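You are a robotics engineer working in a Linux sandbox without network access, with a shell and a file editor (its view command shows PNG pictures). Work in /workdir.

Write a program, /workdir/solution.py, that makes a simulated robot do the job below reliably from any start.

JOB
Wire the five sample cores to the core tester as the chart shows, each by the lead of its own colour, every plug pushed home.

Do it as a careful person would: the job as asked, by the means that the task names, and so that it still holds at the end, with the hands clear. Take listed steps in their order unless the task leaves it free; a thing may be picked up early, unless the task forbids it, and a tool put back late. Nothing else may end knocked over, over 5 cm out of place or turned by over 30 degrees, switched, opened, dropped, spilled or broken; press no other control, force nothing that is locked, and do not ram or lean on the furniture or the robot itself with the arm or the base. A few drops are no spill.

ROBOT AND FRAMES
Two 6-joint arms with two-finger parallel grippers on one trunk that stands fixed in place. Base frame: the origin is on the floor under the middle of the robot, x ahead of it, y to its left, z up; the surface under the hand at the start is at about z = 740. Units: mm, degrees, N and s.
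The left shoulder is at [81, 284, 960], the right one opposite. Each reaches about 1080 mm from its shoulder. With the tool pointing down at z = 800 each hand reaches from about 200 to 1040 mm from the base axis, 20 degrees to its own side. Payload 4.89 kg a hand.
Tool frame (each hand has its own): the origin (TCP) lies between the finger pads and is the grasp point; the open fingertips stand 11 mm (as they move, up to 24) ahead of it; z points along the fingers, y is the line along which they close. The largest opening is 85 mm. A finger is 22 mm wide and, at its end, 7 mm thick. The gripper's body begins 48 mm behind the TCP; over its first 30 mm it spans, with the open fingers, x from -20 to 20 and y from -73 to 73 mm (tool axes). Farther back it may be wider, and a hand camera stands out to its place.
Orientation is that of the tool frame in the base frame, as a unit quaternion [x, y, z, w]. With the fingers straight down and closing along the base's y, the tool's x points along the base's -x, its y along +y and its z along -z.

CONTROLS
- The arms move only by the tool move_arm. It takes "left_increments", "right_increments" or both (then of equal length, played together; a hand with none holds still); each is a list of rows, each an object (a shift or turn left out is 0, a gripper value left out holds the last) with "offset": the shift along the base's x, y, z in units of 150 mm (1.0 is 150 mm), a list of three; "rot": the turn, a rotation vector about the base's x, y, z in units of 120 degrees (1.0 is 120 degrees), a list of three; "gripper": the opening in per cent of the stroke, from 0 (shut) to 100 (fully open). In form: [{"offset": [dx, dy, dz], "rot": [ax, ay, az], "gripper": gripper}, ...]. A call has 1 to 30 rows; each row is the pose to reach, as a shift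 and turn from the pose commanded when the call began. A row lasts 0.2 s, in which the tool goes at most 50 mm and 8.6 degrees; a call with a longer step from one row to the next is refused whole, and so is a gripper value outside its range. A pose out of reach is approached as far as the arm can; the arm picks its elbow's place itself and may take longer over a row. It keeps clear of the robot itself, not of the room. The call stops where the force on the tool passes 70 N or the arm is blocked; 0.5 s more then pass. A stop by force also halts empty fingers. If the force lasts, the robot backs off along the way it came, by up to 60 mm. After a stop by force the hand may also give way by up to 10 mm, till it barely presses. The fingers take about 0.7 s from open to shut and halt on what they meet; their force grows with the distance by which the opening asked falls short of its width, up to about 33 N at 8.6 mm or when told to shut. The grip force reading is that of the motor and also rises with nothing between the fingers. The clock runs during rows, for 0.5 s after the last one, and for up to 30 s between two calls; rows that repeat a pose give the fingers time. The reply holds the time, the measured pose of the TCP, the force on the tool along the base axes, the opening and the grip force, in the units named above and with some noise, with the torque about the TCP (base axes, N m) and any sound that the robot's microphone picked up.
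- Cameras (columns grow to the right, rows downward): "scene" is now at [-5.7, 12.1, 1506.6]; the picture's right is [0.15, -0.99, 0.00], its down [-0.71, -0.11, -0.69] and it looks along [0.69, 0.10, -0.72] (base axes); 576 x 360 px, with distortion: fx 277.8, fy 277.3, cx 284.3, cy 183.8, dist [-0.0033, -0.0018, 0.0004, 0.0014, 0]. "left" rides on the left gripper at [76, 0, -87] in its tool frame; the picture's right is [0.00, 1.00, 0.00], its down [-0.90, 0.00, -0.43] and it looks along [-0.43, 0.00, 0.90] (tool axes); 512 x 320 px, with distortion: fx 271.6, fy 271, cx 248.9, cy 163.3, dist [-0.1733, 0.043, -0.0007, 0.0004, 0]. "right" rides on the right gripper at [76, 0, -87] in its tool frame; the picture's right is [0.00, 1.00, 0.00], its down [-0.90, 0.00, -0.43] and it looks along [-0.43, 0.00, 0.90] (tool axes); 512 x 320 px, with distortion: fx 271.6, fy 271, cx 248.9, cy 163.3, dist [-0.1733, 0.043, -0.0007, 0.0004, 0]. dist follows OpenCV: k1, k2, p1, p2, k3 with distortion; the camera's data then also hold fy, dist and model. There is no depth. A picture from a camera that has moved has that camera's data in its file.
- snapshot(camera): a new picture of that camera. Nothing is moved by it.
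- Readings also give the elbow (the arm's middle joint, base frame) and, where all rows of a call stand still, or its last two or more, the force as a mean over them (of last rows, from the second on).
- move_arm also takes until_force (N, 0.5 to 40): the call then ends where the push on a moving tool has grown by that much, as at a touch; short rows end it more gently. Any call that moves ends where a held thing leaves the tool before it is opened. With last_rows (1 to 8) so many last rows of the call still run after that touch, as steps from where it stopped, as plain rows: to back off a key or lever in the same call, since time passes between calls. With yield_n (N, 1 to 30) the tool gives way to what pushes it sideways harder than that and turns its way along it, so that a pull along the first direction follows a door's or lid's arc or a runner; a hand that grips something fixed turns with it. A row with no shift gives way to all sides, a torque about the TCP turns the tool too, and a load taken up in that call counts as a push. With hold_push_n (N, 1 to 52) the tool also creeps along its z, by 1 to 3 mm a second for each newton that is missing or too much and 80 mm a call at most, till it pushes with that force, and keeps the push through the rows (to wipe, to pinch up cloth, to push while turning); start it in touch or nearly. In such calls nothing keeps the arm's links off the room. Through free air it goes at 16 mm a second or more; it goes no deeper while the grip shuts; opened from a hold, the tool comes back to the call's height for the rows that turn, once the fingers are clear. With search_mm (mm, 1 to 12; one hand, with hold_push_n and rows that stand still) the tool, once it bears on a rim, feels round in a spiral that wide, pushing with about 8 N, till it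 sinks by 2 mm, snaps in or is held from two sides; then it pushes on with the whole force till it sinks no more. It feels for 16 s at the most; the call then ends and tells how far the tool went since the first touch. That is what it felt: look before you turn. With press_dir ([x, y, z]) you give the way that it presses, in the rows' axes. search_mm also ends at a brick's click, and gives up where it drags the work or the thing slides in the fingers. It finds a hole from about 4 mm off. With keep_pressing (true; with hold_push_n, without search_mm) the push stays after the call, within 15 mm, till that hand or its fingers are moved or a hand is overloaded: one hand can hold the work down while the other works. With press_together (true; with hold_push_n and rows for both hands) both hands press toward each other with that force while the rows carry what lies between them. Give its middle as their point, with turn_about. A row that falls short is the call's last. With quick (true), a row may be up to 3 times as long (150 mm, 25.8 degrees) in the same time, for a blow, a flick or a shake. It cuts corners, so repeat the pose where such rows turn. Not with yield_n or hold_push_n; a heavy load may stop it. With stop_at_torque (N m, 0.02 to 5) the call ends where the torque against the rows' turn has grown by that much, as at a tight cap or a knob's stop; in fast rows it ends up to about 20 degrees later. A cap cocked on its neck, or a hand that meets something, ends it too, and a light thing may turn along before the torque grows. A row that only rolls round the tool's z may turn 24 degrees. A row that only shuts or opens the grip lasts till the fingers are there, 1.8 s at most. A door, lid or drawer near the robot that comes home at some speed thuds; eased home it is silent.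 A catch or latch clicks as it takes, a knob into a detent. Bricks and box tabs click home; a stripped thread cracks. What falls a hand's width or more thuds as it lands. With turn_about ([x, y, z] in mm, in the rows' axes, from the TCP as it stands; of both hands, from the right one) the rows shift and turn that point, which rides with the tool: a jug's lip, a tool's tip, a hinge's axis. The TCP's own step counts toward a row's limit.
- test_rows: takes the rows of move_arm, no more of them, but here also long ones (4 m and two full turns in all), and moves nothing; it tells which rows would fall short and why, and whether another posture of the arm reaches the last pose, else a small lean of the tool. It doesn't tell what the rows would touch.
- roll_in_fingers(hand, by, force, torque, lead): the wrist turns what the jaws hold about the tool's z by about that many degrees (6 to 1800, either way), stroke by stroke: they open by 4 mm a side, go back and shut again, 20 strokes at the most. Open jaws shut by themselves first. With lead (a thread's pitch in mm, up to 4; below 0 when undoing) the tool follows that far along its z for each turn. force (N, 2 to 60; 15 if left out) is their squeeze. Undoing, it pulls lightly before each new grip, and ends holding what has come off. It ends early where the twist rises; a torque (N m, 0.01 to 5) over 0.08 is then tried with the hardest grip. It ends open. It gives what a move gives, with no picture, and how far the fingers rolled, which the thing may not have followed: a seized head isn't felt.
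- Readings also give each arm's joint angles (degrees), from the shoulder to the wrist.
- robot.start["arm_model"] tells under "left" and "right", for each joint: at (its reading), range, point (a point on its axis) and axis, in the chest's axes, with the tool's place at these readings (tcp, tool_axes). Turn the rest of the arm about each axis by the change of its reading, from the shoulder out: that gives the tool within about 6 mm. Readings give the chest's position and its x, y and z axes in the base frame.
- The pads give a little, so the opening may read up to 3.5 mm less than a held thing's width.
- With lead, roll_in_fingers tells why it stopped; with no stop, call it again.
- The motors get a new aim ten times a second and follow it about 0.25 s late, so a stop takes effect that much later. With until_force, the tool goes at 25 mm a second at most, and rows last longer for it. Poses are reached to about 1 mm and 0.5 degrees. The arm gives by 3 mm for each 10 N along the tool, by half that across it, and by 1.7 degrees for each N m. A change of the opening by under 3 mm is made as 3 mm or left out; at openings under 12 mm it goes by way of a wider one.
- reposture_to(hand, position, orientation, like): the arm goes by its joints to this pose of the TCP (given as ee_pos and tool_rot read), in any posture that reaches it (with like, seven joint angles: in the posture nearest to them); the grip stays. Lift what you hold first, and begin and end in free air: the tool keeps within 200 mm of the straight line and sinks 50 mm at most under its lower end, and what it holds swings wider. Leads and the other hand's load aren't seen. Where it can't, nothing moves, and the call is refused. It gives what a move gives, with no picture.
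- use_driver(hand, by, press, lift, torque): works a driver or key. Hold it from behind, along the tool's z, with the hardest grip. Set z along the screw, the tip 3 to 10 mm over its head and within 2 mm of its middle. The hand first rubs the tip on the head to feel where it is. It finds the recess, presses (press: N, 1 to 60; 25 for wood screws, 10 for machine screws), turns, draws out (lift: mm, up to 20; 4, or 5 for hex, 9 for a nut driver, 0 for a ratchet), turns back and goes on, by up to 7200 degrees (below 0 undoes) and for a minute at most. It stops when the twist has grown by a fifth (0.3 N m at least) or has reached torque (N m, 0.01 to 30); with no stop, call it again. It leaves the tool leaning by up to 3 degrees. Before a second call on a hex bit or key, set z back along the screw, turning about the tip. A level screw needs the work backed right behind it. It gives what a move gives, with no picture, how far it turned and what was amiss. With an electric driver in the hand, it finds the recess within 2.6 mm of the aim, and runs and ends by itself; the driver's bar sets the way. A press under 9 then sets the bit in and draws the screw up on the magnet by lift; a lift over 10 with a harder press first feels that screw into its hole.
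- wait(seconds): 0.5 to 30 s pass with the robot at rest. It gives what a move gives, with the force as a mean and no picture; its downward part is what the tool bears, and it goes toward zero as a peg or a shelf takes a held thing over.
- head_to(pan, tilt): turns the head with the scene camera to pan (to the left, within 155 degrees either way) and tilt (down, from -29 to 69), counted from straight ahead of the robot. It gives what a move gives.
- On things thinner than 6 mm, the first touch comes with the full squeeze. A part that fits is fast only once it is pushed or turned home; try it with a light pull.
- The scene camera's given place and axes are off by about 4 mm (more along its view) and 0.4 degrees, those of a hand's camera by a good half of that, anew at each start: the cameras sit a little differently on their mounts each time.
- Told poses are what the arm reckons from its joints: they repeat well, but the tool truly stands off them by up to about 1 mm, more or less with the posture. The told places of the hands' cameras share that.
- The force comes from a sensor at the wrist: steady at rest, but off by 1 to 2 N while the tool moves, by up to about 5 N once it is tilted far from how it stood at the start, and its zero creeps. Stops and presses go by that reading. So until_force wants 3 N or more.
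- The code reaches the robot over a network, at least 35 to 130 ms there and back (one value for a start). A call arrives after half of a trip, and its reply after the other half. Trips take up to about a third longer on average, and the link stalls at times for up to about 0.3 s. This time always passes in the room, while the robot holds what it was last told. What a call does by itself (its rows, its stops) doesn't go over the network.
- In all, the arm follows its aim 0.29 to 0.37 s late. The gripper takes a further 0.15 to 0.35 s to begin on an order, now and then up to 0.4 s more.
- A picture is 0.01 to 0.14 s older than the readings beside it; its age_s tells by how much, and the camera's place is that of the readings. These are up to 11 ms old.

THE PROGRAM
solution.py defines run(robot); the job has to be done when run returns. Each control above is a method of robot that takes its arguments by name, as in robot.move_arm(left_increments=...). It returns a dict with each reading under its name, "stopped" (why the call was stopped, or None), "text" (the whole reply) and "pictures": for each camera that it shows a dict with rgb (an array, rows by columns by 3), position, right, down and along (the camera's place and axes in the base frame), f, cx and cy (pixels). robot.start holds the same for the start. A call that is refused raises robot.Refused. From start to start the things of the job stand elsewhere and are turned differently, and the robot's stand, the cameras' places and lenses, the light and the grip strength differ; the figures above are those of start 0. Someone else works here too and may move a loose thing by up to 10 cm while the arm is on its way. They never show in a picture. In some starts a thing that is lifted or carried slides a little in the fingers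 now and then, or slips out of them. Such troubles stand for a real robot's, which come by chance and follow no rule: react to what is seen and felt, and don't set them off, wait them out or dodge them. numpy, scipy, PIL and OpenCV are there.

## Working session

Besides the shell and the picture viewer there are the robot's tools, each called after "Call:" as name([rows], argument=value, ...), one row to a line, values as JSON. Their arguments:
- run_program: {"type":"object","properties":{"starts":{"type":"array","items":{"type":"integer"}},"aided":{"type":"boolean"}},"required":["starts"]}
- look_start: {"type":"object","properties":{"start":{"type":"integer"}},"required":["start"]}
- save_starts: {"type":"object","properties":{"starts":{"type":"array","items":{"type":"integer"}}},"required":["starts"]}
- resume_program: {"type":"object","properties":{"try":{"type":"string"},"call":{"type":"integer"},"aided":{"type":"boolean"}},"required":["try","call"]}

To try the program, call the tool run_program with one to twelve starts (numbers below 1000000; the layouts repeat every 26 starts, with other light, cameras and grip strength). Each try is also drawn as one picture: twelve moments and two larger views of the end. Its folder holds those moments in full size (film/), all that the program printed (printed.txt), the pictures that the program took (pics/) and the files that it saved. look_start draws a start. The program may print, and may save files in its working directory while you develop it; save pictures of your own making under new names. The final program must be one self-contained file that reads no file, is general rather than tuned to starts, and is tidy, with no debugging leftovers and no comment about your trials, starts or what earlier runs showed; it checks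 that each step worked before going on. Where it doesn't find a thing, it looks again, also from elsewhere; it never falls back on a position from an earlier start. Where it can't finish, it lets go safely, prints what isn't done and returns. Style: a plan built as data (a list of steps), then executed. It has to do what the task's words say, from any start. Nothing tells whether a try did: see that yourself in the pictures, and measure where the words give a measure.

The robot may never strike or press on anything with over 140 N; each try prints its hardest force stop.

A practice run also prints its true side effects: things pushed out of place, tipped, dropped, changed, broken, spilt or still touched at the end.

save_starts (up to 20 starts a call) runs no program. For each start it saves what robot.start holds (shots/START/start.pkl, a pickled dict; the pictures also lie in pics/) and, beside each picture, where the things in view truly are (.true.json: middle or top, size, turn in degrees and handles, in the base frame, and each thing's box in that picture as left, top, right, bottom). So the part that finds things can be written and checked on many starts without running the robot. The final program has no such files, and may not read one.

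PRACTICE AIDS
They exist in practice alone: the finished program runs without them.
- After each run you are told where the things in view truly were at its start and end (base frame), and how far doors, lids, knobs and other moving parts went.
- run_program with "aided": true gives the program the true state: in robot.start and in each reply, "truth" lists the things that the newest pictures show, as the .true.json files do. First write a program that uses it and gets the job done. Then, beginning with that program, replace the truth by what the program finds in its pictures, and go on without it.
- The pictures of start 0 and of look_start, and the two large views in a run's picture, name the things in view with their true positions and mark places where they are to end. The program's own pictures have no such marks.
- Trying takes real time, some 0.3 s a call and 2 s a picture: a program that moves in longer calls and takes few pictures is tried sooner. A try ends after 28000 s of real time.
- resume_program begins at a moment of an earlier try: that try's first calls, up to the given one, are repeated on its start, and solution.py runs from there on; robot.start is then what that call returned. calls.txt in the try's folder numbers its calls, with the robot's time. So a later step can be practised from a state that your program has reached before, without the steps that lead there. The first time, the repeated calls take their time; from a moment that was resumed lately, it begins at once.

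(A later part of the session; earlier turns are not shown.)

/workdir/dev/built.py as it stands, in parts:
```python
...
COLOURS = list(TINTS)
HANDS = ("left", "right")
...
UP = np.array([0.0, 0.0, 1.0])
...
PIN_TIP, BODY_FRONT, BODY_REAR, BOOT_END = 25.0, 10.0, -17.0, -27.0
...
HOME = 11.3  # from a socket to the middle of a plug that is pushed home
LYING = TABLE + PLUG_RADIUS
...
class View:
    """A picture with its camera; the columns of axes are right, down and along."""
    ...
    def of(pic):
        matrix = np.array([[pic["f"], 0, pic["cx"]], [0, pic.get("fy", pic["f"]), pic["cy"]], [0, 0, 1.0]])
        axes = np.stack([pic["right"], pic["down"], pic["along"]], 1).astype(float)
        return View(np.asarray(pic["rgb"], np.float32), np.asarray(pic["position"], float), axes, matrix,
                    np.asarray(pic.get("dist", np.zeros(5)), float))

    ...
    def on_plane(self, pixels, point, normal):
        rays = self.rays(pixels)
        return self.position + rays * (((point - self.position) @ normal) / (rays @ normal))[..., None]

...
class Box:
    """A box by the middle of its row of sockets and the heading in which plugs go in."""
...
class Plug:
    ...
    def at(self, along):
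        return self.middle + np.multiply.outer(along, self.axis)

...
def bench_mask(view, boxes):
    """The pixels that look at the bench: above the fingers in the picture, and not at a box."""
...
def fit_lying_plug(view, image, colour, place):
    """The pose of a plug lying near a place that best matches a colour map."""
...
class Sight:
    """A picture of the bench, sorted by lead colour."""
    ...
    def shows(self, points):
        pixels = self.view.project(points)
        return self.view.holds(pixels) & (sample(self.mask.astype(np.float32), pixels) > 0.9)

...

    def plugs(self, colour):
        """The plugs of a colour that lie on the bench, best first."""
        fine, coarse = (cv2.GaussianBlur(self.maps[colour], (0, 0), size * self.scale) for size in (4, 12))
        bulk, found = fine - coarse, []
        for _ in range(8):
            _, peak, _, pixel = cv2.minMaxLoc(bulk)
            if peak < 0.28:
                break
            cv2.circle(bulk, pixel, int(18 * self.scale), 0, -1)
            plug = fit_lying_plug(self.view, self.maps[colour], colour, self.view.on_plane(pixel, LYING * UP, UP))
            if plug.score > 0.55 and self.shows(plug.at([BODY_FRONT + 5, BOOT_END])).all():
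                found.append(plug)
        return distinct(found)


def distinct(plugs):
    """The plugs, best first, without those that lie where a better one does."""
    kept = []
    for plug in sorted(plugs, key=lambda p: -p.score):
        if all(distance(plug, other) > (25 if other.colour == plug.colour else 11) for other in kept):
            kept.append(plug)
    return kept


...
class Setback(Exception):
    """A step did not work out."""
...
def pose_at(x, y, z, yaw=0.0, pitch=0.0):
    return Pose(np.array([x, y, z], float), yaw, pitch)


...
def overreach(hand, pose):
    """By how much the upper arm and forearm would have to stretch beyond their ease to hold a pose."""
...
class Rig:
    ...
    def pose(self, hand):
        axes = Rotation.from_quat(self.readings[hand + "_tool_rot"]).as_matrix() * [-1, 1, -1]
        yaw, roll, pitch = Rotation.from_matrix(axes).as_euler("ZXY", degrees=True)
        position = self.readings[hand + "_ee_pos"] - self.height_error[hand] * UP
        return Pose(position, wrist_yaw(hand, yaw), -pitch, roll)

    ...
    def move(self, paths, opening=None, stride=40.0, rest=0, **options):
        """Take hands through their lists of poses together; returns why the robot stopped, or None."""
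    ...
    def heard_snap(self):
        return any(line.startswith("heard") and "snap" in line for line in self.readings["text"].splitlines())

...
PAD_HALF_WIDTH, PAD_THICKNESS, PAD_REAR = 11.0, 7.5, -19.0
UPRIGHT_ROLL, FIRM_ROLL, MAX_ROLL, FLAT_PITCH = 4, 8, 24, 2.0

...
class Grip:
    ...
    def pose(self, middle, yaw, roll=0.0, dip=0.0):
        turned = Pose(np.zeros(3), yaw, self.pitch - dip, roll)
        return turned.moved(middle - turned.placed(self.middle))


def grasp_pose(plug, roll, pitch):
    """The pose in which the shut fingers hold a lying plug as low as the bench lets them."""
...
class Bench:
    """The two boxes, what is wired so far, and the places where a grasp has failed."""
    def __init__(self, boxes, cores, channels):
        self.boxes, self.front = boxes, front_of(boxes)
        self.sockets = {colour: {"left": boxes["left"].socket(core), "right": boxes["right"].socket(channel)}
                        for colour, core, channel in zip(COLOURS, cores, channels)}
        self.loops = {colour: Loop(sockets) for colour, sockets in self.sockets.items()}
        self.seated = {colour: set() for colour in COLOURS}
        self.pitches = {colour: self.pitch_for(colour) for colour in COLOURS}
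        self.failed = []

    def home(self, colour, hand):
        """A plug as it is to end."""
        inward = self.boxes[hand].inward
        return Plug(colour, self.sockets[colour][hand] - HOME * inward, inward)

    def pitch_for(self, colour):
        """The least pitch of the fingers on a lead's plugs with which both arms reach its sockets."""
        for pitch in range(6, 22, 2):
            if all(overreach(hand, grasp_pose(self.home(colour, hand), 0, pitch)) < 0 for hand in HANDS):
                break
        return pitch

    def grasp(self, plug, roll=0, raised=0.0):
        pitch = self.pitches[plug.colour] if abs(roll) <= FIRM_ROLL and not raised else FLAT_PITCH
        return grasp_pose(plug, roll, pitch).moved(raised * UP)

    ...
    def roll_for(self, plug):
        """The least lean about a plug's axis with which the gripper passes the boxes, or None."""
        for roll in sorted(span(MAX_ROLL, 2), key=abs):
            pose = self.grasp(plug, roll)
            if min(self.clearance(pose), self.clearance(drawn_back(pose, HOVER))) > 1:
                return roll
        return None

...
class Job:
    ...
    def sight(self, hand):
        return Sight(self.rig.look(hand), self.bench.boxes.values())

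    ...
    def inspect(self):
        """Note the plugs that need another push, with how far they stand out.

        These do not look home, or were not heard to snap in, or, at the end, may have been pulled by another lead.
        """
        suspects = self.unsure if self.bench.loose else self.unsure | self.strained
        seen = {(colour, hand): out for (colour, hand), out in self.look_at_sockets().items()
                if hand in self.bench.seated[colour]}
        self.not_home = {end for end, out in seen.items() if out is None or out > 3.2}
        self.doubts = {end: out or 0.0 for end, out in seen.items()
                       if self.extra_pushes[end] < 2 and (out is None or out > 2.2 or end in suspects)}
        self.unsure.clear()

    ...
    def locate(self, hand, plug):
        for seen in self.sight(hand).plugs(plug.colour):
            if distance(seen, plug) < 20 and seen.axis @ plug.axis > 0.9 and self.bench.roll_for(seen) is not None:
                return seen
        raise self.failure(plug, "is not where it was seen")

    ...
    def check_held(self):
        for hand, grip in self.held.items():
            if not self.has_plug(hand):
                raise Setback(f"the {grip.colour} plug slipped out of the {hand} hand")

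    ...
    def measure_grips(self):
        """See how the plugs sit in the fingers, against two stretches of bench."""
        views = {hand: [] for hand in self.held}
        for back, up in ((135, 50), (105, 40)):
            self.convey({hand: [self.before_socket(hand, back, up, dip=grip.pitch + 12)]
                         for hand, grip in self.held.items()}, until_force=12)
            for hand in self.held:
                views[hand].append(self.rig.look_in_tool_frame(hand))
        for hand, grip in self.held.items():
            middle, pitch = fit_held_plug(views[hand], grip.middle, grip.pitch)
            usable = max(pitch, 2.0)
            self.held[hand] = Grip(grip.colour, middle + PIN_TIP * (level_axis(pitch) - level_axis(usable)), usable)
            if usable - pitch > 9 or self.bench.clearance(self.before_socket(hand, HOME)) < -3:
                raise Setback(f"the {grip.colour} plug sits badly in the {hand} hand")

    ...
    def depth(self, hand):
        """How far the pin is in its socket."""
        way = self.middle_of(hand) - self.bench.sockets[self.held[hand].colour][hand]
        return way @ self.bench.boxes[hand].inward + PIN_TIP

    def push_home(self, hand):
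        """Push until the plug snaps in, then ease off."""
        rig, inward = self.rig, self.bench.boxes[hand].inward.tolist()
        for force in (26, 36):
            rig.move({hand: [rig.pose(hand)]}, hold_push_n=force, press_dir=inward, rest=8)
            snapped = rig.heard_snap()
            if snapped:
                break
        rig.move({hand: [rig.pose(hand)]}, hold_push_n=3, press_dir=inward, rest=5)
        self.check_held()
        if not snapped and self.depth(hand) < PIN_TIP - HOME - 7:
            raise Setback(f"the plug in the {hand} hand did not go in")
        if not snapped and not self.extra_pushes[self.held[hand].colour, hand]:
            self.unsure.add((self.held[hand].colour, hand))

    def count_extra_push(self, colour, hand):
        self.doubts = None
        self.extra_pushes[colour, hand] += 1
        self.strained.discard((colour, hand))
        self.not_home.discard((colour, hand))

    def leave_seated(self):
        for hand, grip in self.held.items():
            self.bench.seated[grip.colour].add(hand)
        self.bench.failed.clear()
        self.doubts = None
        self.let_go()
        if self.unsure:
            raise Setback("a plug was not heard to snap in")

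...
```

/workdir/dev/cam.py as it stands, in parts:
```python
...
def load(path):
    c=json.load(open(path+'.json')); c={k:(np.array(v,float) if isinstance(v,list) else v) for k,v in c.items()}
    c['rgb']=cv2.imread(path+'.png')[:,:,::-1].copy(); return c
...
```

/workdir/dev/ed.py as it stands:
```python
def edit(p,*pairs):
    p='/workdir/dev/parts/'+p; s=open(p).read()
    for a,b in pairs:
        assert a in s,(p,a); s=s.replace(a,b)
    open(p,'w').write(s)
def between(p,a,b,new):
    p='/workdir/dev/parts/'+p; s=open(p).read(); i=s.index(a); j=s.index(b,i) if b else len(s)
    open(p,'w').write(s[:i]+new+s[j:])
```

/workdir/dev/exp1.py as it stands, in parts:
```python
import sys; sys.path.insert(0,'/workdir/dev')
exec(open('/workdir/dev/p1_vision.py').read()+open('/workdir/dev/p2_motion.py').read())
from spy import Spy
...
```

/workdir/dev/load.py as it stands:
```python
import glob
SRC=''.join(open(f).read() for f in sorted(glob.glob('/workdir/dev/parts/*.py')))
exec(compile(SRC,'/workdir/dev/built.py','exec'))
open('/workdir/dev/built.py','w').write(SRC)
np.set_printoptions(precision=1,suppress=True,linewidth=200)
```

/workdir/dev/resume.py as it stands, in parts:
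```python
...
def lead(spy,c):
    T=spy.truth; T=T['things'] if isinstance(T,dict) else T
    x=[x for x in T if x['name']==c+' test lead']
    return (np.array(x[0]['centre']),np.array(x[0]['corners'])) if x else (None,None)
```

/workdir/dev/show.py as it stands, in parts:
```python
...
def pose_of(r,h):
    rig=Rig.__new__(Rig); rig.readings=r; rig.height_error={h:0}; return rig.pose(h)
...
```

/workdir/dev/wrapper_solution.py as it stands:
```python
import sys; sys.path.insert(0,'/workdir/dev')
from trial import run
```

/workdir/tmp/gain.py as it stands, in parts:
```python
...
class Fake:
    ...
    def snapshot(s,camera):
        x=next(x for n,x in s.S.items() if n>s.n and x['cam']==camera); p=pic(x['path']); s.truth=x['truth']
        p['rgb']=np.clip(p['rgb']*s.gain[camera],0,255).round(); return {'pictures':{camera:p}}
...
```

Call:
resume_program(try="043_start3019", call=96)

```text
start 3019: the program ran to its end; ended at 189 s after 1 calls; force stops 0; side effects: none; picture: runs/044_start3019/film.png
truly, at the start (base frame, mm): grey test lead middle [795.0, 5.0, 742.0]; test plug middle [862.0, 253.0, 746.0], turned 158.0 degrees; test plug middle [731.0, -244.0, 746.0], turned -13.0 degrees; green test lead middle [630.0, 111.0, 743.0]; test plug middle [610.0, 368.0, 746.0], turned 5.0 degrees; test plug middle [647.0, -147.0, 746.0], turned -176.0 degrees; brown test lead middle [740.0, 205.0, 743.0]; test plug middle [747.0, 463.0, 746.0], turned -1.0 degrees; test plug middle [731.0, -53.0, 746.0], turned 178.0 degrees; blue test lead middle [756.0, 115.0, 743.0]; test plug middle [768.0, 373.0, 746.0], turned -2.0 degrees; test plug middle [743.0, -142.0, 746.0], turned 177.0 degrees; black test lead middle [786.0,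 50.0, 743.0]; test plug middle [802.0, 307.0, 746.0], turned -4.0 degrees; test plug middle [778.0, -206.0, 746.0], turned 170.0 degrees
truly, at the end (base frame, mm): grey test lead middle [705.0, 18.0, 743.0]; test plug middle [751.0, -235.0, 747.0], turned -167.0 degrees; test plug middle [675.0, 275.0, 747.0], turned 30.0 degrees; green test lead middle [629.0, 111.0, 743.0]; test plug middle [610.0, 368.0, 746.0], turned 5.0 degrees; test plug middle [647.0, -147.0, 746.0], turned -176.0 degrees; brown test lead middle [740.0, 205.0, 743.0]; test plug middle [747.0, 463.0, 747.0], turned -1.0 degrees; test plug middle [731.0, -53.0, 746.0], turned 178.0 degrees; blue test lead middle [754.0, 115.0, 742.0]; test plug middle [769.0, 373.0, 747.0], turned 128.0 degrees; test plug middle [743.0, -142.0, 747.0], turned 71.0 degrees; black test lead middle [733.0, 154.0, 760.0]; test plug middle [863.0, 253.0, 785.0], turned -83.0 degrees; test plug middle [862.0, 67.0, 785.0], turned -90.0 degrees; test chart middle [1152.0, 37.0, 873.0], turned -81.0 degrees
```

```bash
cd /workdir; cp tmp/final_043.py solution.py
```

```text
(no output)
```

```bash
cd /workdir; cat > solution.py <<'EOF'
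def run(robot):
    s=robot.start
    print('\n'.join(l[:400] for l in s['text'].splitlines() if not l.startswith(('left','chest','head ','right_el','right_j','right j'))))
    robot.snapshot(camera="right")
EOF
```

```text
(no output)
```

Call:
resume_program(try="043_start3019", call=91)

```text
start 3019: the program ran to its end; ended at 177 s after 1 calls; force stops 0; side effects: ct black lead core is still touched; ct black lead channel is still touched; picture: runs/045_start3019/film.png
truly, at the start (base frame, mm): grey test lead middle [795.0, 5.0, 742.0]; test plug middle [862.0, 253.0, 746.0], turned 158.0 degrees; test plug middle [731.0, -244.0, 746.0], turned -13.0 degrees; green test lead middle [630.0, 111.0, 743.0]; test plug middle [610.0, 368.0, 746.0], turned 5.0 degrees; test plug middle [647.0, -147.0, 746.0], turned -176.0 degrees; brown test lead middle [740.0, 205.0, 743.0]; test plug middle [747.0, 463.0, 746.0], turned -1.0 degrees; test plug middle [731.0, -53.0, 746.0], turned 178.0 degrees; blue test lead middle [756.0, 115.0, 743.0]; test plug middle [768.0, 373.0, 746.0], turned -2.0 degrees; test plug middle [743.0, -142.0, 746.0], turned 177.0 degrees; black test lead middle [786.0, 50.0, 743.0]; test plug middle [802.0, 307.0, 746.0], turned -4.0 degrees; test plug middle [778.0, -206.0, 746.0], turned 170.0 degrees
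truly, at the end (base frame, mm): grey test lead middle [705.0, 18.0, 743.0]; test plug middle [750.0, -235.0, 747.0], turned -162.0 degrees; test plug middle [675.0, 275.0, 747.0], turned 88.0 degrees; green test lead middle [629.0, 111.0, 743.0]; test plug middle [610.0, 368.0, 746.0], turned 5.0 degrees; brown test lead middle [740.0, 205.0, 743.0]; test plug middle [747.0, 463.0, 747.0], turned -1.0 degrees; test plug middle [731.0, -53.0, 746.0], turned 178.0 degrees; blue test lead middle [754.0, 115.0, 742.0]; test plug middle [769.0, 373.0, 747.0], turned 128.0 degrees; test plug middle [743.0, -142.0, 747.0], turned 71.0 degrees; black test lead middle [731.0, 157.0, 760.0]; test plug middle [863.0, 253.0, 785.0], turned -81.0 degrees; test plug middle [859.0, 67.0, 785.0], turned -91.0 degrees; test chart middle [1152.0, 37.0, 873.0], turned -81.0 degrees
time_s: 177.4
right_ee_pos: [849.9, 67.5, 804.0]
right_tool_rot: [0.0, 1.0, 0.003, 0.013]
right_ft_force: [-14.1, 1.3, 1.6]
right_mean force: [-10.5, 1.26, 1.53]
right_moment: [0.12, 0.2, 0.07]
right_width: 12.9
right_gripper_force: 32.8
right hand out of reach, approached as far as the arm can: row 4 (row 4: joint 3 at its end (1 is at the shoulder); short by 0.0 mm and 0.0 degrees)
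```

Call:
resume_program(try="043_start3019", call=92)

```text
start 3019: the program ran to its end; ended at 178 s after 1 calls; force stops 0; side effects: ct black lead core is still touched; ct black lead channel is still touched; picture: runs/046_start3019/film.png
truly, at the start (base frame, mm): grey test lead middle [795.0, 5.0, 742.0]; test plug middle [862.0, 253.0, 746.0], turned 158.0 degrees; test plug middle [731.0, -244.0, 746.0], turned -13.0 degrees; green test lead middle [630.0, 111.0, 743.0]; test plug middle [610.0, 368.0, 746.0], turned 5.0 degrees; test plug middle [647.0, -147.0, 746.0], turned -176.0 degrees; brown test lead middle [740.0, 205.0, 743.0]; test plug middle [747.0, 463.0, 746.0], turned -1.0 degrees; test plug middle [731.0, -53.0, 746.0], turned 178.0 degrees; blue test lead middle [756.0, 115.0, 743.0]; test plug middle [768.0, 373.0, 746.0], turned -2.0 degrees; test plug middle [743.0, -142.0, 746.0], turned 177.0 degrees; black test lead middle [786.0, 50.0, 743.0]; test plug middle [802.0, 307.0, 746.0], turned -4.0 degrees; test plug middle [778.0, -206.0, 746.0], turned 170.0 degrees
truly, at the end (base frame, mm): grey test lead middle [705.0, 18.0, 743.0]; test plug middle [750.0, -235.0, 747.0], turned -163.0 degrees; test plug middle [675.0, 275.0, 747.0], turned 87.0 degrees; green test lead middle [629.0, 111.0, 743.0]; test plug middle [610.0, 368.0, 746.0], turned 5.0 degrees; brown test lead middle [740.0, 205.0, 743.0]; test plug middle [731.0, -53.0, 746.0], turned 178.0 degrees; blue test lead middle [754.0, 115.0, 742.0]; test plug middle [769.0, 373.0, 747.0], turned 128.0 degrees; test plug middle [743.0, -142.0, 747.0], turned 71.0 degrees; black test lead middle [732.0, 156.0, 760.0]; test plug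 middle [863.0, 253.0, 785.0], turned -81.0 degrees; test plug middle [862.0, 67.0, 785.0], turned -91.0 degrees; test chart middle [1152.0, 37.0, 873.0], turned -81.0 degrees
time_s: 178.4
right_ee_pos: [852.7, 66.4, 804.0]
right_tool_rot: [-0.005, 1.0, 0.008, 0.015]
right_ft_force: [-8.4, 11.7, 0.3]
right_moment: [0.27, 0.11, 0.34]
right_width: 12.9
right_gripper_force: 32.8
right hand out of reach, approached as far as the arm can: row 2 (row 2: joint 3 at its end (1 is at the shoulder); short by 0.0 mm and 0.0 degrees)
heard: snap
```

```bash
cd /workdir; cp tmp/final_043.py solution.py; cat > tmp/pushes.py <<'EOF'
import sys,glob,pickle,numpy as np; sys.path.insert(0,'dev')
from collections import Counter
C=Counter(); D=[]
for f in sorted(glob.glob('runs/0[234]*/spy.pkl')):
    L=pickle.load(open(f,'rb')); L=[e for e in L if e['name']!='snapshot']
    for a,e in zip(L,L[1:]):
        if e.get('tag')=='push_home':
            r=e['reply']; dt=r['time_s']-a['reply']['time_s']; C[e['kw']['hold_push_n'],(r['stopped'] or '')[:70],round(dt*2)/2]+=1
for k in sorted(C): print(k,C[k])
EOF
python tmp/pushes.py
```

```text
Traceback (most recent call last):
  File "/workdir/tmp/pushes.py", line 8, in <module>
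    r=e['reply']; dt=r['time_s']-a['reply']['time_s']; C[e['kw']['hold_push_n'],(r['stopped'] or '')[:70],round(dt*2)/2]+=1
                                                         ~~~~~~~^^^^^^^^^^^^^^^
KeyError: 'hold_push_n'
```

```bash
cd /workdir; cat > tmp/pushes.py <<'EOF'
import sys,glob,pickle,numpy as np; sys.path.insert(0,'dev')
from load import *; from show import pose_of
R=[]
for f in sorted(glob.glob('runs/0[1234]*/spy.pkl')):
    try: L=pickle.load(open(f,'rb'))
    except Exception: continue
    for e in L:
        if e['name']!='move_arm': continue
        r=e['reply']; short=[l for l in r['text'].splitlines() if 'out of reach' in l]
        if short: print(f[5:18],e['n'],e.get('tag'),short[0][60:200],[round(overreach(h,pose_of(r,h))) for h in HANDS])
        if e.get('tag')=='push_home' and e['kw'].get('hold_push_n',0)>20:
            h='left' if 'left_increments' in e['kw'] else 'right'; p=pose_of(r,h)
            R.append((round(overreach(h,p),1),f[5:18],e['n'],h,p.position.round().tolist(),round(p.pitch),r[h+'_joint angles'][3],np.round(r[h+'_ft_force']).tolist(),'snap' in r['text']))
R.sort(); print(len(R)); print(*R[-14:],sep='\n')
for ys in (94.5,144.5,244.5,294.5):
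    b=Bench({'left':Box(np.array([874.5,ys,785]),0),'right':Box(np.array([874.5,ys-269,785]),0)},(1,3,4,0,2),range(5))
    print(ys,{c:(b.pitches[c],[round(max(overreach(h,grasp_pose(b.home(c,h),0,p)) for h in HANDS)) for p in (2,6,10,14,20)]) for c in COLOURS})
print(overreach('right',pose_at(849.9,67.5,804,pitch=1.5)))
EOF
python tmp/pushes.py
```

```text
010_start12/s 24 None ow 8 (row 8: joint 3 at its end (1 is at the shoulder); short by 3.0 mm and 2.0 degrees) [-53, 7]
011_start2/sp 129 carry_to_sockets ow 21 (row 21: joint 3 at its end (1 is at the shoulder); short by 13.0 mm and 1.0 degrees) [-102, 7]
011_start2/sp 151 carry_to_sockets ow 21 (row 21: joint 3 at its end (1 is at the shoulder); short by 10.0 mm and 1.0 degrees) [-102, 6]
011_start2/sp 161 confirm/survey_bench ow 1 (row 1: joint 3 at its end (1 is at the shoulder); short by 9.0 mm and 0.0 degrees) [-111, 7]
011_start2/sp 162 survey_bench ow 1 (row 1: joint 3 at its end (1 is at the shoulder); short by 23.0 mm and 0.0 degrees) [-104, 7]
011_start2/sp 163 survey_bench ow 1 (row 1: joint 3 at its end (1 is at the shoulder); short by 12.0 mm and 0.0 degrees) [-104, 7]
011_start2/sp 216 inspect ow 3 (row 3: joint 3 at its end (1 is at the shoulder); short by 7.0 mm and 1.0 degrees) [-40, 7]
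011_start2/sp 217 inspect ow 2 (row 2: joint 3 at its end (1 is at the shoulder); short by 38.0 mm and 6.0 degrees) [-8, 7]
011_start2/sp 218 inspect ow 2 (row 2: joint 3 at its end (1 is at the shoulder); short by 37.0 mm and 6.0 degrees) [-8, 7]
011_start2/sp 219 inspect ow 2 (row 2: joint 3 at its end (1 is at the shoulder); short by 36.0 mm and 6.0 degrees) [-7, 7]
011_start2/sp 220 inspect ow 2 (row 2: joint 3 at its end (1 is at the shoulder); short by 35.0 mm and 6.0 degrees) [-7, 7]
011_start2/sp 221 inspect ow 2 (row 2: joint 3 at its end (1 is at the shoulder); short by 35.0 mm and 6.0 degrees) [-7, 7]
011_start2/sp 222 inspect ow 2 (row 2: joint 3 at its end (1 is at the shoulder); short by 35.0 mm and 6.0 degrees) [-8, 7]
011_start2/sp 223 inspect ow 2 (row 2: joint 3 at its end (1 is at the shoulder); short by 34.0 mm and 5.0 degrees) [-7, 7]
011_start2/sp 224 inspect ow 2 (row 2: joint 3 at its end (1 is at the shoulder); short by 34.0 mm and 5.0 degrees) [-7, 7]
011_start2/sp 225 inspect ow 2 (row 2: joint 3 at its end (1 is at the shoulder); short by 33.0 mm and 5.0 degrees) [-8, 7]
011_start2/sp 226 inspect ow 2 (row 2: joint 3 at its end (1 is at the shoulder); short by 33.0 mm and 6.0 degrees) [-8, 7]
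011_start2/sp 227 inspect ow 2 (row 2: joint 3 at its end (1 is at the shoulder); short by 32.0 mm and 5.0 degrees) [-7, 6]
011_start2/sp 228 inspect ow 2 (row 2: joint 3 at its end (1 is at the shoulder); short by 32.0 mm and 6.0 degrees) [-7, 6]
011_start2/sp 229 inspect ow 2 (row 2: joint 3 at its end (1 is at the shoulder); short by 32.0 mm and 6.0 degrees) [-7, 7]
011_start2/sp 230 inspect ow 2 (row 2: joint 3 at its end (1 is at the shoulder); short by 32.0 mm and 5.0 degrees) [-7, 7]
011_start2/sp 231 inspect ow 2 (row 2: joint 3 at its end (1 is at the shoulder); short by 32.0 mm and 5.0 degrees) [-7, 7]
011_start2/sp 232 inspect ow 2 (row 2: joint 3 at its end (1 is at the shoulder); short by 32.0 mm and 5.0 degrees) [-8, 7]
011_start2/sp 233 inspect ow 2 (row 2: joint 3 at its end (1 is at the shoulder); short by 31.0 mm and 5.0 degrees) [-8, 7]
011_start2/sp 234 inspect ow 2 (row 2: joint 3 at its end (1 is at the shoulder); short by 32.0 mm and 5.0 degrees) [-9, 7]
011_start2/sp 235 inspect ow 2 (row 2: joint 3 at its end (1 is at the shoulder); short by 31.0 mm and 5.0 degrees) [-6, 7]
011_start2/sp 236 inspect ow 2 (row 2: joint 3 at its end (1 is at the shoulder); short by 31.0 mm and 5.0 degrees) [-7, 7]
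011_start2/sp 237 inspect ow 2 (row 2: joint 3 at its end (1 is at the shoulder); short by 30.0 mm and 5.0 degrees) [-7, 7]
011_start2/sp 238 inspect ow 2 (row 2: joint 3 at its end (1 is at the shoulder); short by 31.0 mm and 5.0 degrees) [-7, 7]
011_start2/sp 239 inspect ow 2 (row 2: joint 3 at its end (1 is at the shoulder); short by 30.0 mm and 5.0 degrees) [-8, 7]
011_start2/sp 240 inspect ow 2 (row 2: joint 3 at its end (1 is at the shoulder); short by 30.0 mm and 5.0 degrees) [-7, 7]
011_start2/sp 241 inspect ow 2 (row 2: joint 3 at its end (1 is at the shoulder); short by 30.0 mm and 5.0 degrees) [-7, 7]
011_start2/sp 242 inspect ow 2 (row 2: joint 3 at its end (1 is at the shoulder); short by 30.0 mm and 5.0 degrees) [-9, 7]
011_start2/sp 243 inspect ow 2 (row 2: joint 3 at its end (1 is at the shoulder); short by 30.0 mm and 5.0 degrees) [-6, 6]
011_start2/sp 244 inspect ow 2 (row 2: joint 3 at its end (1 is at the shoulder); short by 30.0 mm and 5.0 degrees) [-8, 7]
011_start2/sp 245 inspect ow 2 (row 2: joint 3 at its end (1 is at the shoulder); short by 30.0 mm and 5.0 degrees) [-6, 6]
011_start2/sp 246 park ow 1 (row 1: joint 3 at its end (1 is at the shoulder); short by 21.0 mm and 0.0 degrees) [1, 7]
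011_start21/s 154 inspect ow 4 (row 4: joint 3 at its end (1 is at the shoulder); short by 25.0 mm and 4.0 degrees) [1, 7]
011_start21/s 155 inspect ow 2 (row 2: joint 3 at its end (1 is at the shoulder); short by 24.0 mm and 4.0 degrees) [4, 7]
011_start21/s 156 inspect ow 2 (row 2: joint 3 at its end (1 is at the shoulder); short by 23.0 mm and 4.0 degrees) [4, 8]
011_start21/s 157 inspect ow 2 (row 2: joint 3 at its end (1 is at the shoulder); short by 23.0 mm and 4.0 degrees) [3, 7]
011_start21/s 158 inspect ow 2 (row 2: joint 3 at its end (1 is at the shoulder); short by 22.0 mm and 4.0 degrees) [3, 7]
011_start21/s 159 inspect ow 2 (row 2: joint 3 at its end (1 is at the shoulder); short by 22.0 mm and 4.0 degrees) [4, 6]
011_start21/s 160 inspect ow 2 (row 2: joint 3 at its end (1 is at the shoulder); short by 21.0 mm and 4.0 degrees) [5, 6]
011_start21/s 161 inspect ow 2 (row 2: joint 3 at its end (1 is at the shoulder); short by 21.0 mm and 4.0 degrees) [3, 5]
011_start21/s 162 inspect ow 2 (row 2: joint 3 at its end (1 is at the shoulder); short by 22.0 mm and 4.0 degrees) [3, 6]
011_start21/s 163 inspect ow 2 (row 2: joint 3 at its end (1 is at the shoulder); short by 21.0 mm and 4.0 degrees) [4, 7]
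011_start21/s 164 inspect ow 2 (row 2: joint 3 at its end (1 is at the shoulder); short by 21.0 mm and 4.0 degrees) [4, 6]
011_start21/s 165 inspect ow 2 (row 2: joint 3 at its end (1 is at the shoulder); short by 20.0 mm and 4.0 degrees) [3, 6]
011_start21/s 166 inspect ow 2 (row 2: joint 3 at its end (1 is at the shoulder); short by 20.0 mm and 4.0 degrees) [3, 5]
011_start21/s 167 inspect ow 2 (row 2: joint 3 at its end (1 is at the shoulder); short by 21.0 mm and 4.0 degrees) [5, 5]
011_start21/s 168 inspect ow 2 (row 2: joint 3 at its end (1 is at the shoulder); short by 21.0 mm and 4.0 degrees) [3, 6]
011_start21/s 169 inspect ow 2 (row 2: joint 3 at its end (1 is at the shoulder); short by 20.0 mm and 4.0 degrees) [4, 7]
011_start21/s 170 inspect ow 2 (row 2: joint 3 at its end (1 is at the shoulder); short by 20.0 mm and 3.0 degrees) [3, 7]
011_start21/s 171 inspect ow 2 (row 2: joint 3 at its end (1 is at the shoulder); short by 20.0 mm and 3.0 degrees) [3, 7]
011_start21/s 172 inspect ow 2 (row 2: joint 3 at its end (1 is at the shoulder); short by 20.0 mm and 3.0 degrees) [3, 7]
011_start21/s 173 inspect ow 2 (row 2: joint 3 at its end (1 is at the shoulder); short by 20.0 mm and 3.0 degrees) [4, 7]
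011_start21/s 174 inspect ow 2 (row 2: joint 3 at its end (1 is at the shoulder); short by 20.0 mm and 3.0 degrees) [3, 7]
011_start21/s 175 inspect ow 2 (row 2: joint 3 at its end (1 is at the shoulder); short by 19.0 mm and 3.0 degrees) [4, 7]
011_start21/s 176 inspect ow 2 (row 2: joint 3 at its end (1 is at the shoulder); short by 20.0 mm and 3.0 degrees) [5, 7]
011_start21/s 177 inspect ow 2 (row 2: joint 3 at its end (1 is at the shoulder); short by 20.0 mm and 3.0 degrees) [3, 7]
011_start21/s 178 inspect ow 2 (row 2: joint 3 at its end (1 is at the shoulder); short by 19.0 mm and 3.0 degrees) [3, 7]
011_start21/s 179 inspect ow 2 (row 2: joint 3 at its end (1 is at the shoulder); short by 19.0 mm and 3.0 degrees) [4, 7]
011_start21/s 180 inspect ow 2 (row 2: joint 3 at its end (1 is at the shoulder); short by 19.0 mm and 3.0 degrees) [3, 7]
011_start21/s 181 inspect ow 2 (row 2: joint 3 at its end (1 is at the shoulder); short by 19.0 mm and 3.0 degrees) [5, 7]
011_start21/s 182 inspect ow 2 (row 2: joint 3 at its end (1 is at the shoulder); short by 19.0 mm and 3.0 degrees) [2, 7]
011_start21/s 183 inspect ow 2 (row 2: joint 3 at its end (1 is at the shoulder); short by 19.0 mm and 3.0 degrees) [4, 7]
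011_start21/s 184 inspect ow 2 (row 2: joint 3 at its end (1 is at the shoulder); short by 19.0 mm and 3.0 degrees) [4, 7]
011_start21/s 185 inspect ow 2 (row 2: joint 3 at its end (1 is at the shoulder); short by 19.0 mm and 3.0 degrees) [4, 8]
011_start21/s 186 inspect ow 2 (row 2: joint 3 at its end (1 is at the shoulder); short by 19.0 mm and 3.0 degrees) [3, 8]
011_start21/s 187 inspect ow 2 (row 2: joint 3 at its end (1 is at the shoulder); short by 19.0 mm and 3.0 degrees) [3, 8]
011_start21/s 188 inspect ow 2 (row 2: joint 3 at its end (1 is at the shoulder); short by 19.0 mm and 3.0 degrees) [4, 7]
011_start21/s 189 inspect ow 2 (row 2: joint 3 at its end (1 is at the shoulder); short by 19.0 mm and 3.0 degrees) [4, 7]
011_start21/s 190 inspect ow 2 (row 2: joint 3 at its end (1 is at the shoulder); short by 19.0 mm and 3.0 degrees) [4, 7]
011_start21/s 191 park w 1 (row 1: joint 3 at its end (1 is at the shoulder); short by 9.0 mm and 0.0 degrees) [6, 7]
712
(np.float64(-3.8), '028_start2004', 137, 'right', [854.0, 60.0, 804.0], 5, 18.2, [-24.0, -5.0, 2.0], True)
(np.float64(-3.6), '026_start2004', 137, 'right', [854.0, 60.0, 804.0], 5, 18.2, [-27.0, -9.0, 3.0], True)
(np.float64(-3.5), '028_start2004', 221, 'right', [854.0, 60.0, 804.0], 5, 18.2, [-26.0, -7.0, 4.0], False)
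(np.float64(-1.3), '014_start12/s', 59, 'right', [854.0, 67.0, 804.0], 5, 16.0, [-24.0, -4.0, 3.0], True)
(np.float64(-0.9), '012_start12/s', 189, 'right', [851.0, 109.0, 805.0], 11, 15.2, [-24.0, -6.0, 3.0], True)
(np.float64(-0.3), '013_start12/s', 268, 'right', [851.0, 109.0, 805.0], 11, 15.4, [-24.0, -6.0, 4.0], True)
(np.float64(-0.2), '013_start12/s', 74, 'right', [854.0, 67.0, 804.0], 5, 14.8, [-25.0, -6.0, 5.0], True)
(np.float64(-0.0), '012_start3/sp', 108, 'right', [854.0, 68.0, 804.0], 5, 14.2, [-24.0, -5.0, 3.0], True)
(np.float64(0.1), '012_start3/sp', 180, 'right', [851.0, 110.0, 805.0], 11, 14.2, [-25.0, -8.0, 4.0], True)
(np.float64(0.1), '014_start12/s', 333, 'right', [851.0, 110.0, 805.0], 11, 14.9, [-25.0, -6.0, 3.0], True)
(np.float64(0.4), '012_start12/s', 69, 'right', [856.0, 67.0, 804.0], 5, 14.1, [-25.0, -5.0, 3.0], True)
(np.float64(0.6), '017_start3/sp', 86, 'right', [854.0, 68.0, 803.0], 5, 14.1, [-23.0, -7.0, 4.0], True)
(np.float64(0.8), '017_start3/sp', 157, 'right', [850.0, 110.0, 804.0], 10, 13.9, [-24.0, -8.0, 3.0], True)
(np.float64(1.5), '028_start2004', 222, 'right', [858.0, 60.0, 803.0], 4, 12.6, [-32.0, -7.0, 3.0], False)
94.5 {'brown': (6, [-64, -81, -98, -115, -138]), 'black': (6, [-48, -65, -82, -98, -121]), 'grey': (6, [-29, -46, -63, -78, -100]), 'blue': (6, [-94, -112, -130, -147, -171]), 'green': (6, [-65, -83, -100, -116, -139])}
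144.5 {'brown': (6, [-43, -60, -77, -93, -115]), 'black': (6, [-61, -78, -95, -111, -134]), 'grey': (6, [-52, -69, -86, -102, -124]), 'blue': (6, [-90, -108, -126, -143, -167]), 'green': (6, [-83, -101, -119, -135, -159])}
244.5 {'brown': (6, [5, -11, -27, -42, -63]), 'black': (6, [-16, -33, -49, -64, -86]), 'grey': (6, [-36, -53, -69, -85, -107]), 'blue': (6, [-54, -71, -88, -104, -127]), 'green': (6, [-71, -88, -105, -122, -145])}
294.5 {'brown': (12, [32, 17, 1, -13, -34]), 'black': (6, [9, -7, -22, -37, -58]), 'grey': (6, [-12, -29, -45, -60, -82]), 'blue': (6, [-32, -49, -65, -81, -103]), 'green': (6, [-51, -68, -85, -101, -124])}
7.5101983587182986
```

```bash
cd /workdir; cat > tmp/pushes.py <<'EOF'
import sys,glob,pickle,numpy as np; sys.path.insert(0,'dev')
from load import *; from show import pose_of
R=[];Pv=[]
for f in sorted(glob.glob('runs/0[234]*/spy.pkl')):
    L=pickle.load(open(f,'rb')); last={}
    for e in L:
        if e['name']!='move_arm': continue
        r=e['reply']
        if e.get('tag')=='push_home' and e['kw'].get('hold_push_n',0)>20:
            h='left' if 'left_increments' in e['kw'] else 'right'; p=pose_of(r,h)
            R.append((r[h+'_ft_force'][0],e['kw']['hold_push_n'],f[5:18],e['n'],h,'snap' in r['text']))
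        if e.get('tag')=='lift': last={h:g[2] for h,g in e['held'].items()}
        if e.get('tag')=='line_up': Pv+=[(round(last[h]),round(g[2]-last[h],1)) for h,g in e['held'].items()]
R.sort(); print(len(R),R[len(R)//2]); print(*R[-6:],sep='\n')
Pv=np.array(Pv)
for p in sorted(set(Pv[:,0])): v=Pv[Pv[:,0]==p,1]; print(p,len(v),np.percentile(v,[0,5,25,50,75,95,100]).round(1))
EOF
python tmp/pushes.py; python - <<'EOF'
import sys; sys.path.insert(0,'/workdir/dev')
from load import *; from off import pic
boxes=[Box(np.array([874.5,244.5,785]),0),Box(np.array([874.5,244.5-269,785]),0)]
v0=View.of(pic('/workdir/runs/043_start3017/pics/079_left')); g=np.median(v0.rgb[bench_mask(v0,boxes)],axis=0)
v=View.of(pic('/workdir/runs/043_start3017/pics/083_left')); v=replace(v,rgb=v.rgb/(g/g.mean()).astype(np.float32))
s=Sight(v,boxes); print(s.plugs('black'))
p=fit_lying_plug(v,s.maps['black'],'black',v.on_plane((250,130),LYING*UP,UP)); print(p,s.shows(p.at([BODY_FRONT+5,BOOT_END])))
b=Bench(dict(zip(HANDS,boxes)),(1,3,4,0,2),range(5)); print(b.roll_for(p),[b.roll_for(replace(p,middle=p.middle+[d,0,0])) for d in (-4,-2,2,4)])
cv2.imwrite('/workdir/tmp/v.png',cv2.resize(np.hstack([v.rgb[...,::-1],np.dstack([s.maps['black']*255,s.maps['black']*255,s.maps['black']*255+80*~s.mask])]).clip(0,255).astype(np.uint8),None,fx=1.5,fy=1.5))
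EOF
```

```text
305 (-25.0, 26, '032_start2053', 195, 'left', False)
(-21.4, 26, '026_start2073', 75, 'left', True)
(-21.4, 26, '026_start2073', 113, 'left', True)
(-21.4, 26, '026_start2073', 146, 'left', True)
(-21.2, 26, '026_start2060', 129, 'left', True)
(-21.1, 26, '026_start2060', 230, 'right', True)
(-21.0, 26, '026_start2060', 164, 'right', True)
5.0 1 [0. 0. 0. 0. 0. 0. 0.]
6.0 275 [-3.8 -0.7  0.   0.   0.   0.  11.5]
[Plug(colour='black', middle=array([841.6,  90.6, 746.5]), axis=array([0.2, 1. , 0. ]), score=0.5929458793997764)]
Plug(colour='black', middle=array([842.6, 116.3, 746.5]), axis=array([0.1, 1. , 0. ]), score=0.6909612448955886) [ True  True]
-20.0 [np.float64(-18.0), np.float64(-20.0), np.float64(-22.0), np.float64(-22.0)]
```

View /workdir/tmp/v.png

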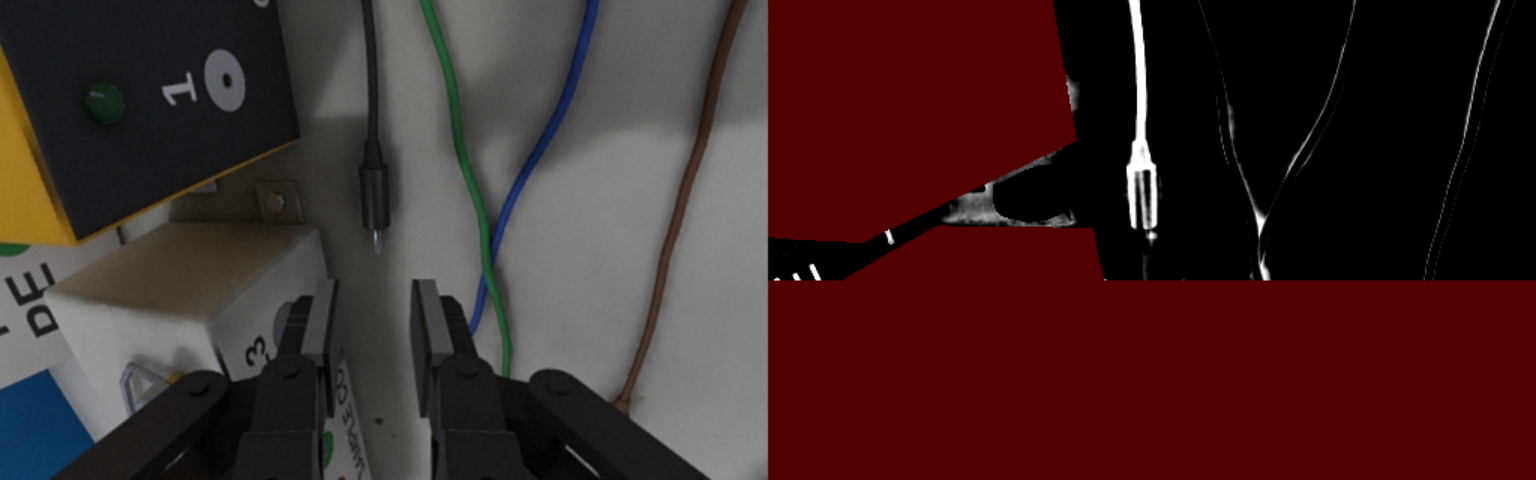

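```bash
cd /workdir; python - <<'EOF'
import sys; sys.path.insert(0,'dev')
from ed import edit,between
between('1_vision.py','    def plugs(self, colour):','def distinct(plugs):','''    def plugs(self, colour, *expected):
        """The plugs of a colour that lie on the bench, best first; expected places are examined in any case."""
        fine, coarse = (cv2.GaussianBlur(self.maps[colour], (0, 0), size * self.scale) for size in (4, 12))
        bulk, places = fine - coarse, list(expected)
        for _ in range(8):
            _, peak, _, pixel = cv2.minMaxLoc(bulk)
            if peak < 0.28:
                break
            cv2.circle(bulk, pixel, int(18 * self.scale), 0, -1)
            places.append(self.view.on_plane(pixel, LYING * UP, UP))
        fits = [fit_lying_plug(self.view, self.maps[colour], colour, place) for place in places]
        return distinct(fit for fit in fits if fit.score > 0.55 and self.shows(fit.at([BODY_FRONT + 5, BOOT_END])).all())


''')
edit('1_vision.py',("(25 if other.colour == plug.colour else 11)","(32 if other.colour == plug.colour else 11)"),
("        return distinct(fit for fit in fits if fit.score > 0.55 and self.shows(fit.at([BODY_FRONT + 5, BOOT_END])).all())","        return distinct([plug for plug in fits\n                         if plug.score > 0.55 and self.shows(plug.at([BODY_FRONT + 5, BOOT_END])).all()])"))
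edit('4_plan.py',("{colour: self.pitch_for(colour) for colour in COLOURS}","{colour: max(6, *(self.least_pitch(colour, hand, 14) for hand in HANDS)) for colour in COLOURS}"))
between('4_plan.py','    def pitch_for(self, colour):','    def grasp(self, plug','''    def least_pitch(self, colour, hand, spare):
        """The least pitch of the fingers on a plug with which the arm gets it home with some reach to spare."""
        home = self.home(colour, hand)
        return next((pitch for pitch in range(FLAT_PITCH, MAX_PITCH)
                     if overreach(hand, grasp_pose(home, 0, pitch)) < -spare), MAX_PITCH)

''')
edit('4_plan.py',("UPRIGHT_ROLL, FIRM_ROLL, MAX_ROLL, FLAT_PITCH = 4, 8, 24, 2.0","UPRIGHT_ROLL, FIRM_ROLL, MAX_ROLL, FLAT_PITCH, MAX_PITCH = 4, 8, 24, 2, 20"))
edit('5_job.py',("self.sight(hand).plugs(plug.colour):","self.sight(hand).plugs(plug.colour, plug.middle):"),
("usable = max(pitch, 2.0)","usable = max(pitch, self.bench.least_pitch(grip.colour, hand, 2))"),
('raise Setback("a plug was not heard to snap in")','raise Setback("a plug may not be home yet")'),
("These do not look home, or were not heard to snap in, or, at the end, may have been pulled by another lead.",
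 "These do not look home, or did not snap in under a firm push, or, at the end, may have been pulled since."))
between('5_job.py','    def push_home(self, hand):','    def count_extra_push','''    def push_home(self, hand):
        """Push until the plug has snapped in and bears the push, then ease off."""
        rig, inward = self.rig, self.bench.boxes[hand].inward
        end, snapped = (self.held[hand].colour, hand), False
        for force in (26, 36):
            rig.move({hand: [rig.pose(hand)]}, hold_push_n=force, press_dir=inward.tolist(), rest=8)
            snapped = snapped or rig.heard_snap()
            home = snapped and rig.force(hand) @ inward < -18
            if home:
                break
        rig.move({hand: [rig.pose(hand)]}, hold_push_n=3, press_dir=inward.tolist(), rest=5)
        self.check_held()
        if not snapped and self.depth(hand) < PIN_TIP - HOME - 7:
            raise Setback(f"the plug in the {hand} hand did not go in")
        if not home and not self.extra_pushes[end]:
            self.unsure.add(end)

''')
EOF
grep -n "distinct(" dev/parts/*.py; python - <<'EOF'
import sys; sys.path.insert(0,'/workdir/dev')
from load import *; from off import pic
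boxes=[Box(np.array([874.5,244.5,785]),0),Box(np.array([874.5,244.5-269,785]),0)]
v0=View.of(pic('/workdir/runs/043_start3017/pics/079_left')); g=np.median(v0.rgb[bench_mask(v0,boxes)],axis=0)
v=View.of(pic('/workdir/runs/043_start3017/pics/083_left')); v=replace(v,rgb=v.rgb/(g/g.mean()).astype(np.float32))
print(Sight(v,boxes).plugs('black',np.array([843,113,LYING])))
for ys in (94.5,144.5,244.5,294.5):
    b=Bench({'left':Box(np.array([874.5,ys,785]),0),'right':Box(np.array([874.5,ys-269,785]),0)},(1,3,4,0,2),range(5))
    print(ys,b.pitches,{c:b.least_pitch(c,'right',2) for c in COLOURS})
EOF
awk 'length>120' dev/built.py; sed -n '/^def fit_held_plug/,/^def standing_out/p' dev/parts/1_vision.py; sed -n '/^def standing_out/,/^$/p' dev/parts/1_vision.py
```

```text
dev/parts/1_vision.py:440:        return distinct([plug for plug in fits
dev/parts/1_vision.py:444:def distinct(plugs):
dev/parts/1_vision.py:473:        plugs = distinct([plug for colour in COLOURS if loose_ends[colour] for s in sights for plug in s.plugs(colour)])
[Plug(colour='black', middle=array([842.6, 116.3, 746.5]), axis=array([0.1, 1. , 0. ]), score=0.6899673315114342)]
94.5 {'brown': 6, 'black': 6, 'grey': 6, 'blue': 6, 'green': 6} {'brown': 2, 'black': 2, 'grey': 2, 'blue': 2, 'green': 2}
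144.5 {'brown': 6, 'black': 6, 'grey': 6, 'blue': 6, 'green': 6} {'brown': 2, 'black': 2, 'grey': 2, 'blue': 2, 'green': 2}
244.5 {'brown': 7, 'black': 6, 'grey': 6, 'blue': 6, 'green': 6} {'brown': 4, 'black': 2, 'grey': 2, 'blue': 2, 'green': 2}
294.5 {'brown': 15, 'black': 8, 'grey': 6, 'blue': 6, 'green': 6} {'brown': 11, 'black': 5, 'grey': 2, 'blue': 2, 'green': 2}
def fit_held_plug(views, middle, pitch):
    """The middle of a held plug in the tool frame and the pitch at which it lies level, starting from a guess.

    Only edges that stay the same in all views count. A tilted plug sits higher in the fingers.
    """
    slides, tilts = grid(span(15, 0.3), np.arange(-36.0, 22)).T
    sight = unit((middle - views[0].position) * [1, 0, 1])
    middles = middle + np.outer(slides, level_axis(pitch)) - np.outer(0.2 * np.abs(tilts), sight)
    edges = []
    for view in views:
        pixels = pattern_pixels(view, middles, level_axis(pitch - tilts), HELD_OUTLINE.reshape(-1, 4))
        shades = sample(np.log(cv2.GaussianBlur(view.rgb, (0, 0), 0.6) + 80), pixels).reshape(len(middles), -1, 2, 3)
        edges.append(ramp(np.abs(shades[:, :, 1] - shades[:, :, 0]).max(-1), 0, 0.25))
    scores = (np.average(np.min(edges, axis=0), axis=1, weights=HELD_OUTLINE[:, 0, 3])
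              - 0.003 * np.abs(slides) - np.interp(np.abs(tilts), [0, 10, 36], [0, 0.06, 0.08]))
    best = scores.argmax()
    weights = np.maximum(scores - scores[best] + 0.02, 0) * (np.abs(tilts - tilts[best]) < 5)
    slide, tilt = (np.average(values, weights=weights) for values in (slides, tilts))
    if abs(slide) < 2 and abs(tilt) < 2:
        return middle, pitch
    return np.average(middles, axis=0, weights=weights), pitch - tilt


def standing_out(view, plug):
def standing_out(view, plug):
    """How far a plug stands back from where it should be, going by its flanks; None if no plug shows there."""
    places = np.arange(-33.5, -8)
    radii = np.interp(places, [BOOT_END - 0.1, BOOT_END, BODY_REAR - 0.1, BODY_REAR],
                      [CABLE_RADIUS, 2.8, 4.7, PLUG_RADIUS])
    pattern = np.array([(place, side * (radius + step), 0)
                        for place, radius in zip(places, radii) for side in (-1, 1) for step in (-0.7, 0.7)])
    shifts = grid(np.arange(-2, 14, 0.5), span(1.2, 0.3))
    middles = plug.at(-shifts[:, 0]) + np.outer(shifts[:, 1], plug.leftward)
    pixels = pattern_pixels(view, middles, np.tile(plug.axis, (len(middles), 1)), pattern)
    shades = sample(view.rgb, pixels).reshape(len(middles), -1, 2, 3)
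    contrast = np.stack(tint(shades[:, :, 0], shades[:, :, 1]), -1).mean(1) * [0.1, 1, 1]
    scores = contrast @ unit(np.multiply(TINTS[plug.colour], [0.1, 1, 1]))
    return float(shifts[scores.argmax(), 0]) if scores.max() > 0.02 else None
```

```bash
cd /workdir; sed -n '1,11p' tmp/plan26.py > tmp/ys.py; echo "print({s:round(ys_of(s)) for s in range(26)}); print({n:n%26 for n in (3019,3028,3045)})" >> tmp/ys.py; python tmp/ys.py; cp dev/wrapper_solution.py solution.py
```

```text
{0: 195, 1: 246, 2: 245, 3: 294, 4: 244, 5: 144, 6: 194, 7: 195, 8: 94, 9: 95, 10: 194, 11: 194, 12: 294, 13: 194, 14: 194, 15: 244, 16: 194, 17: 244, 18: 144, 19: 194, 20: 144, 21: 194, 22: 194, 23: 194, 24: 194, 25: 194}
{3019: 3, 3028: 12, 3045: 3}
```

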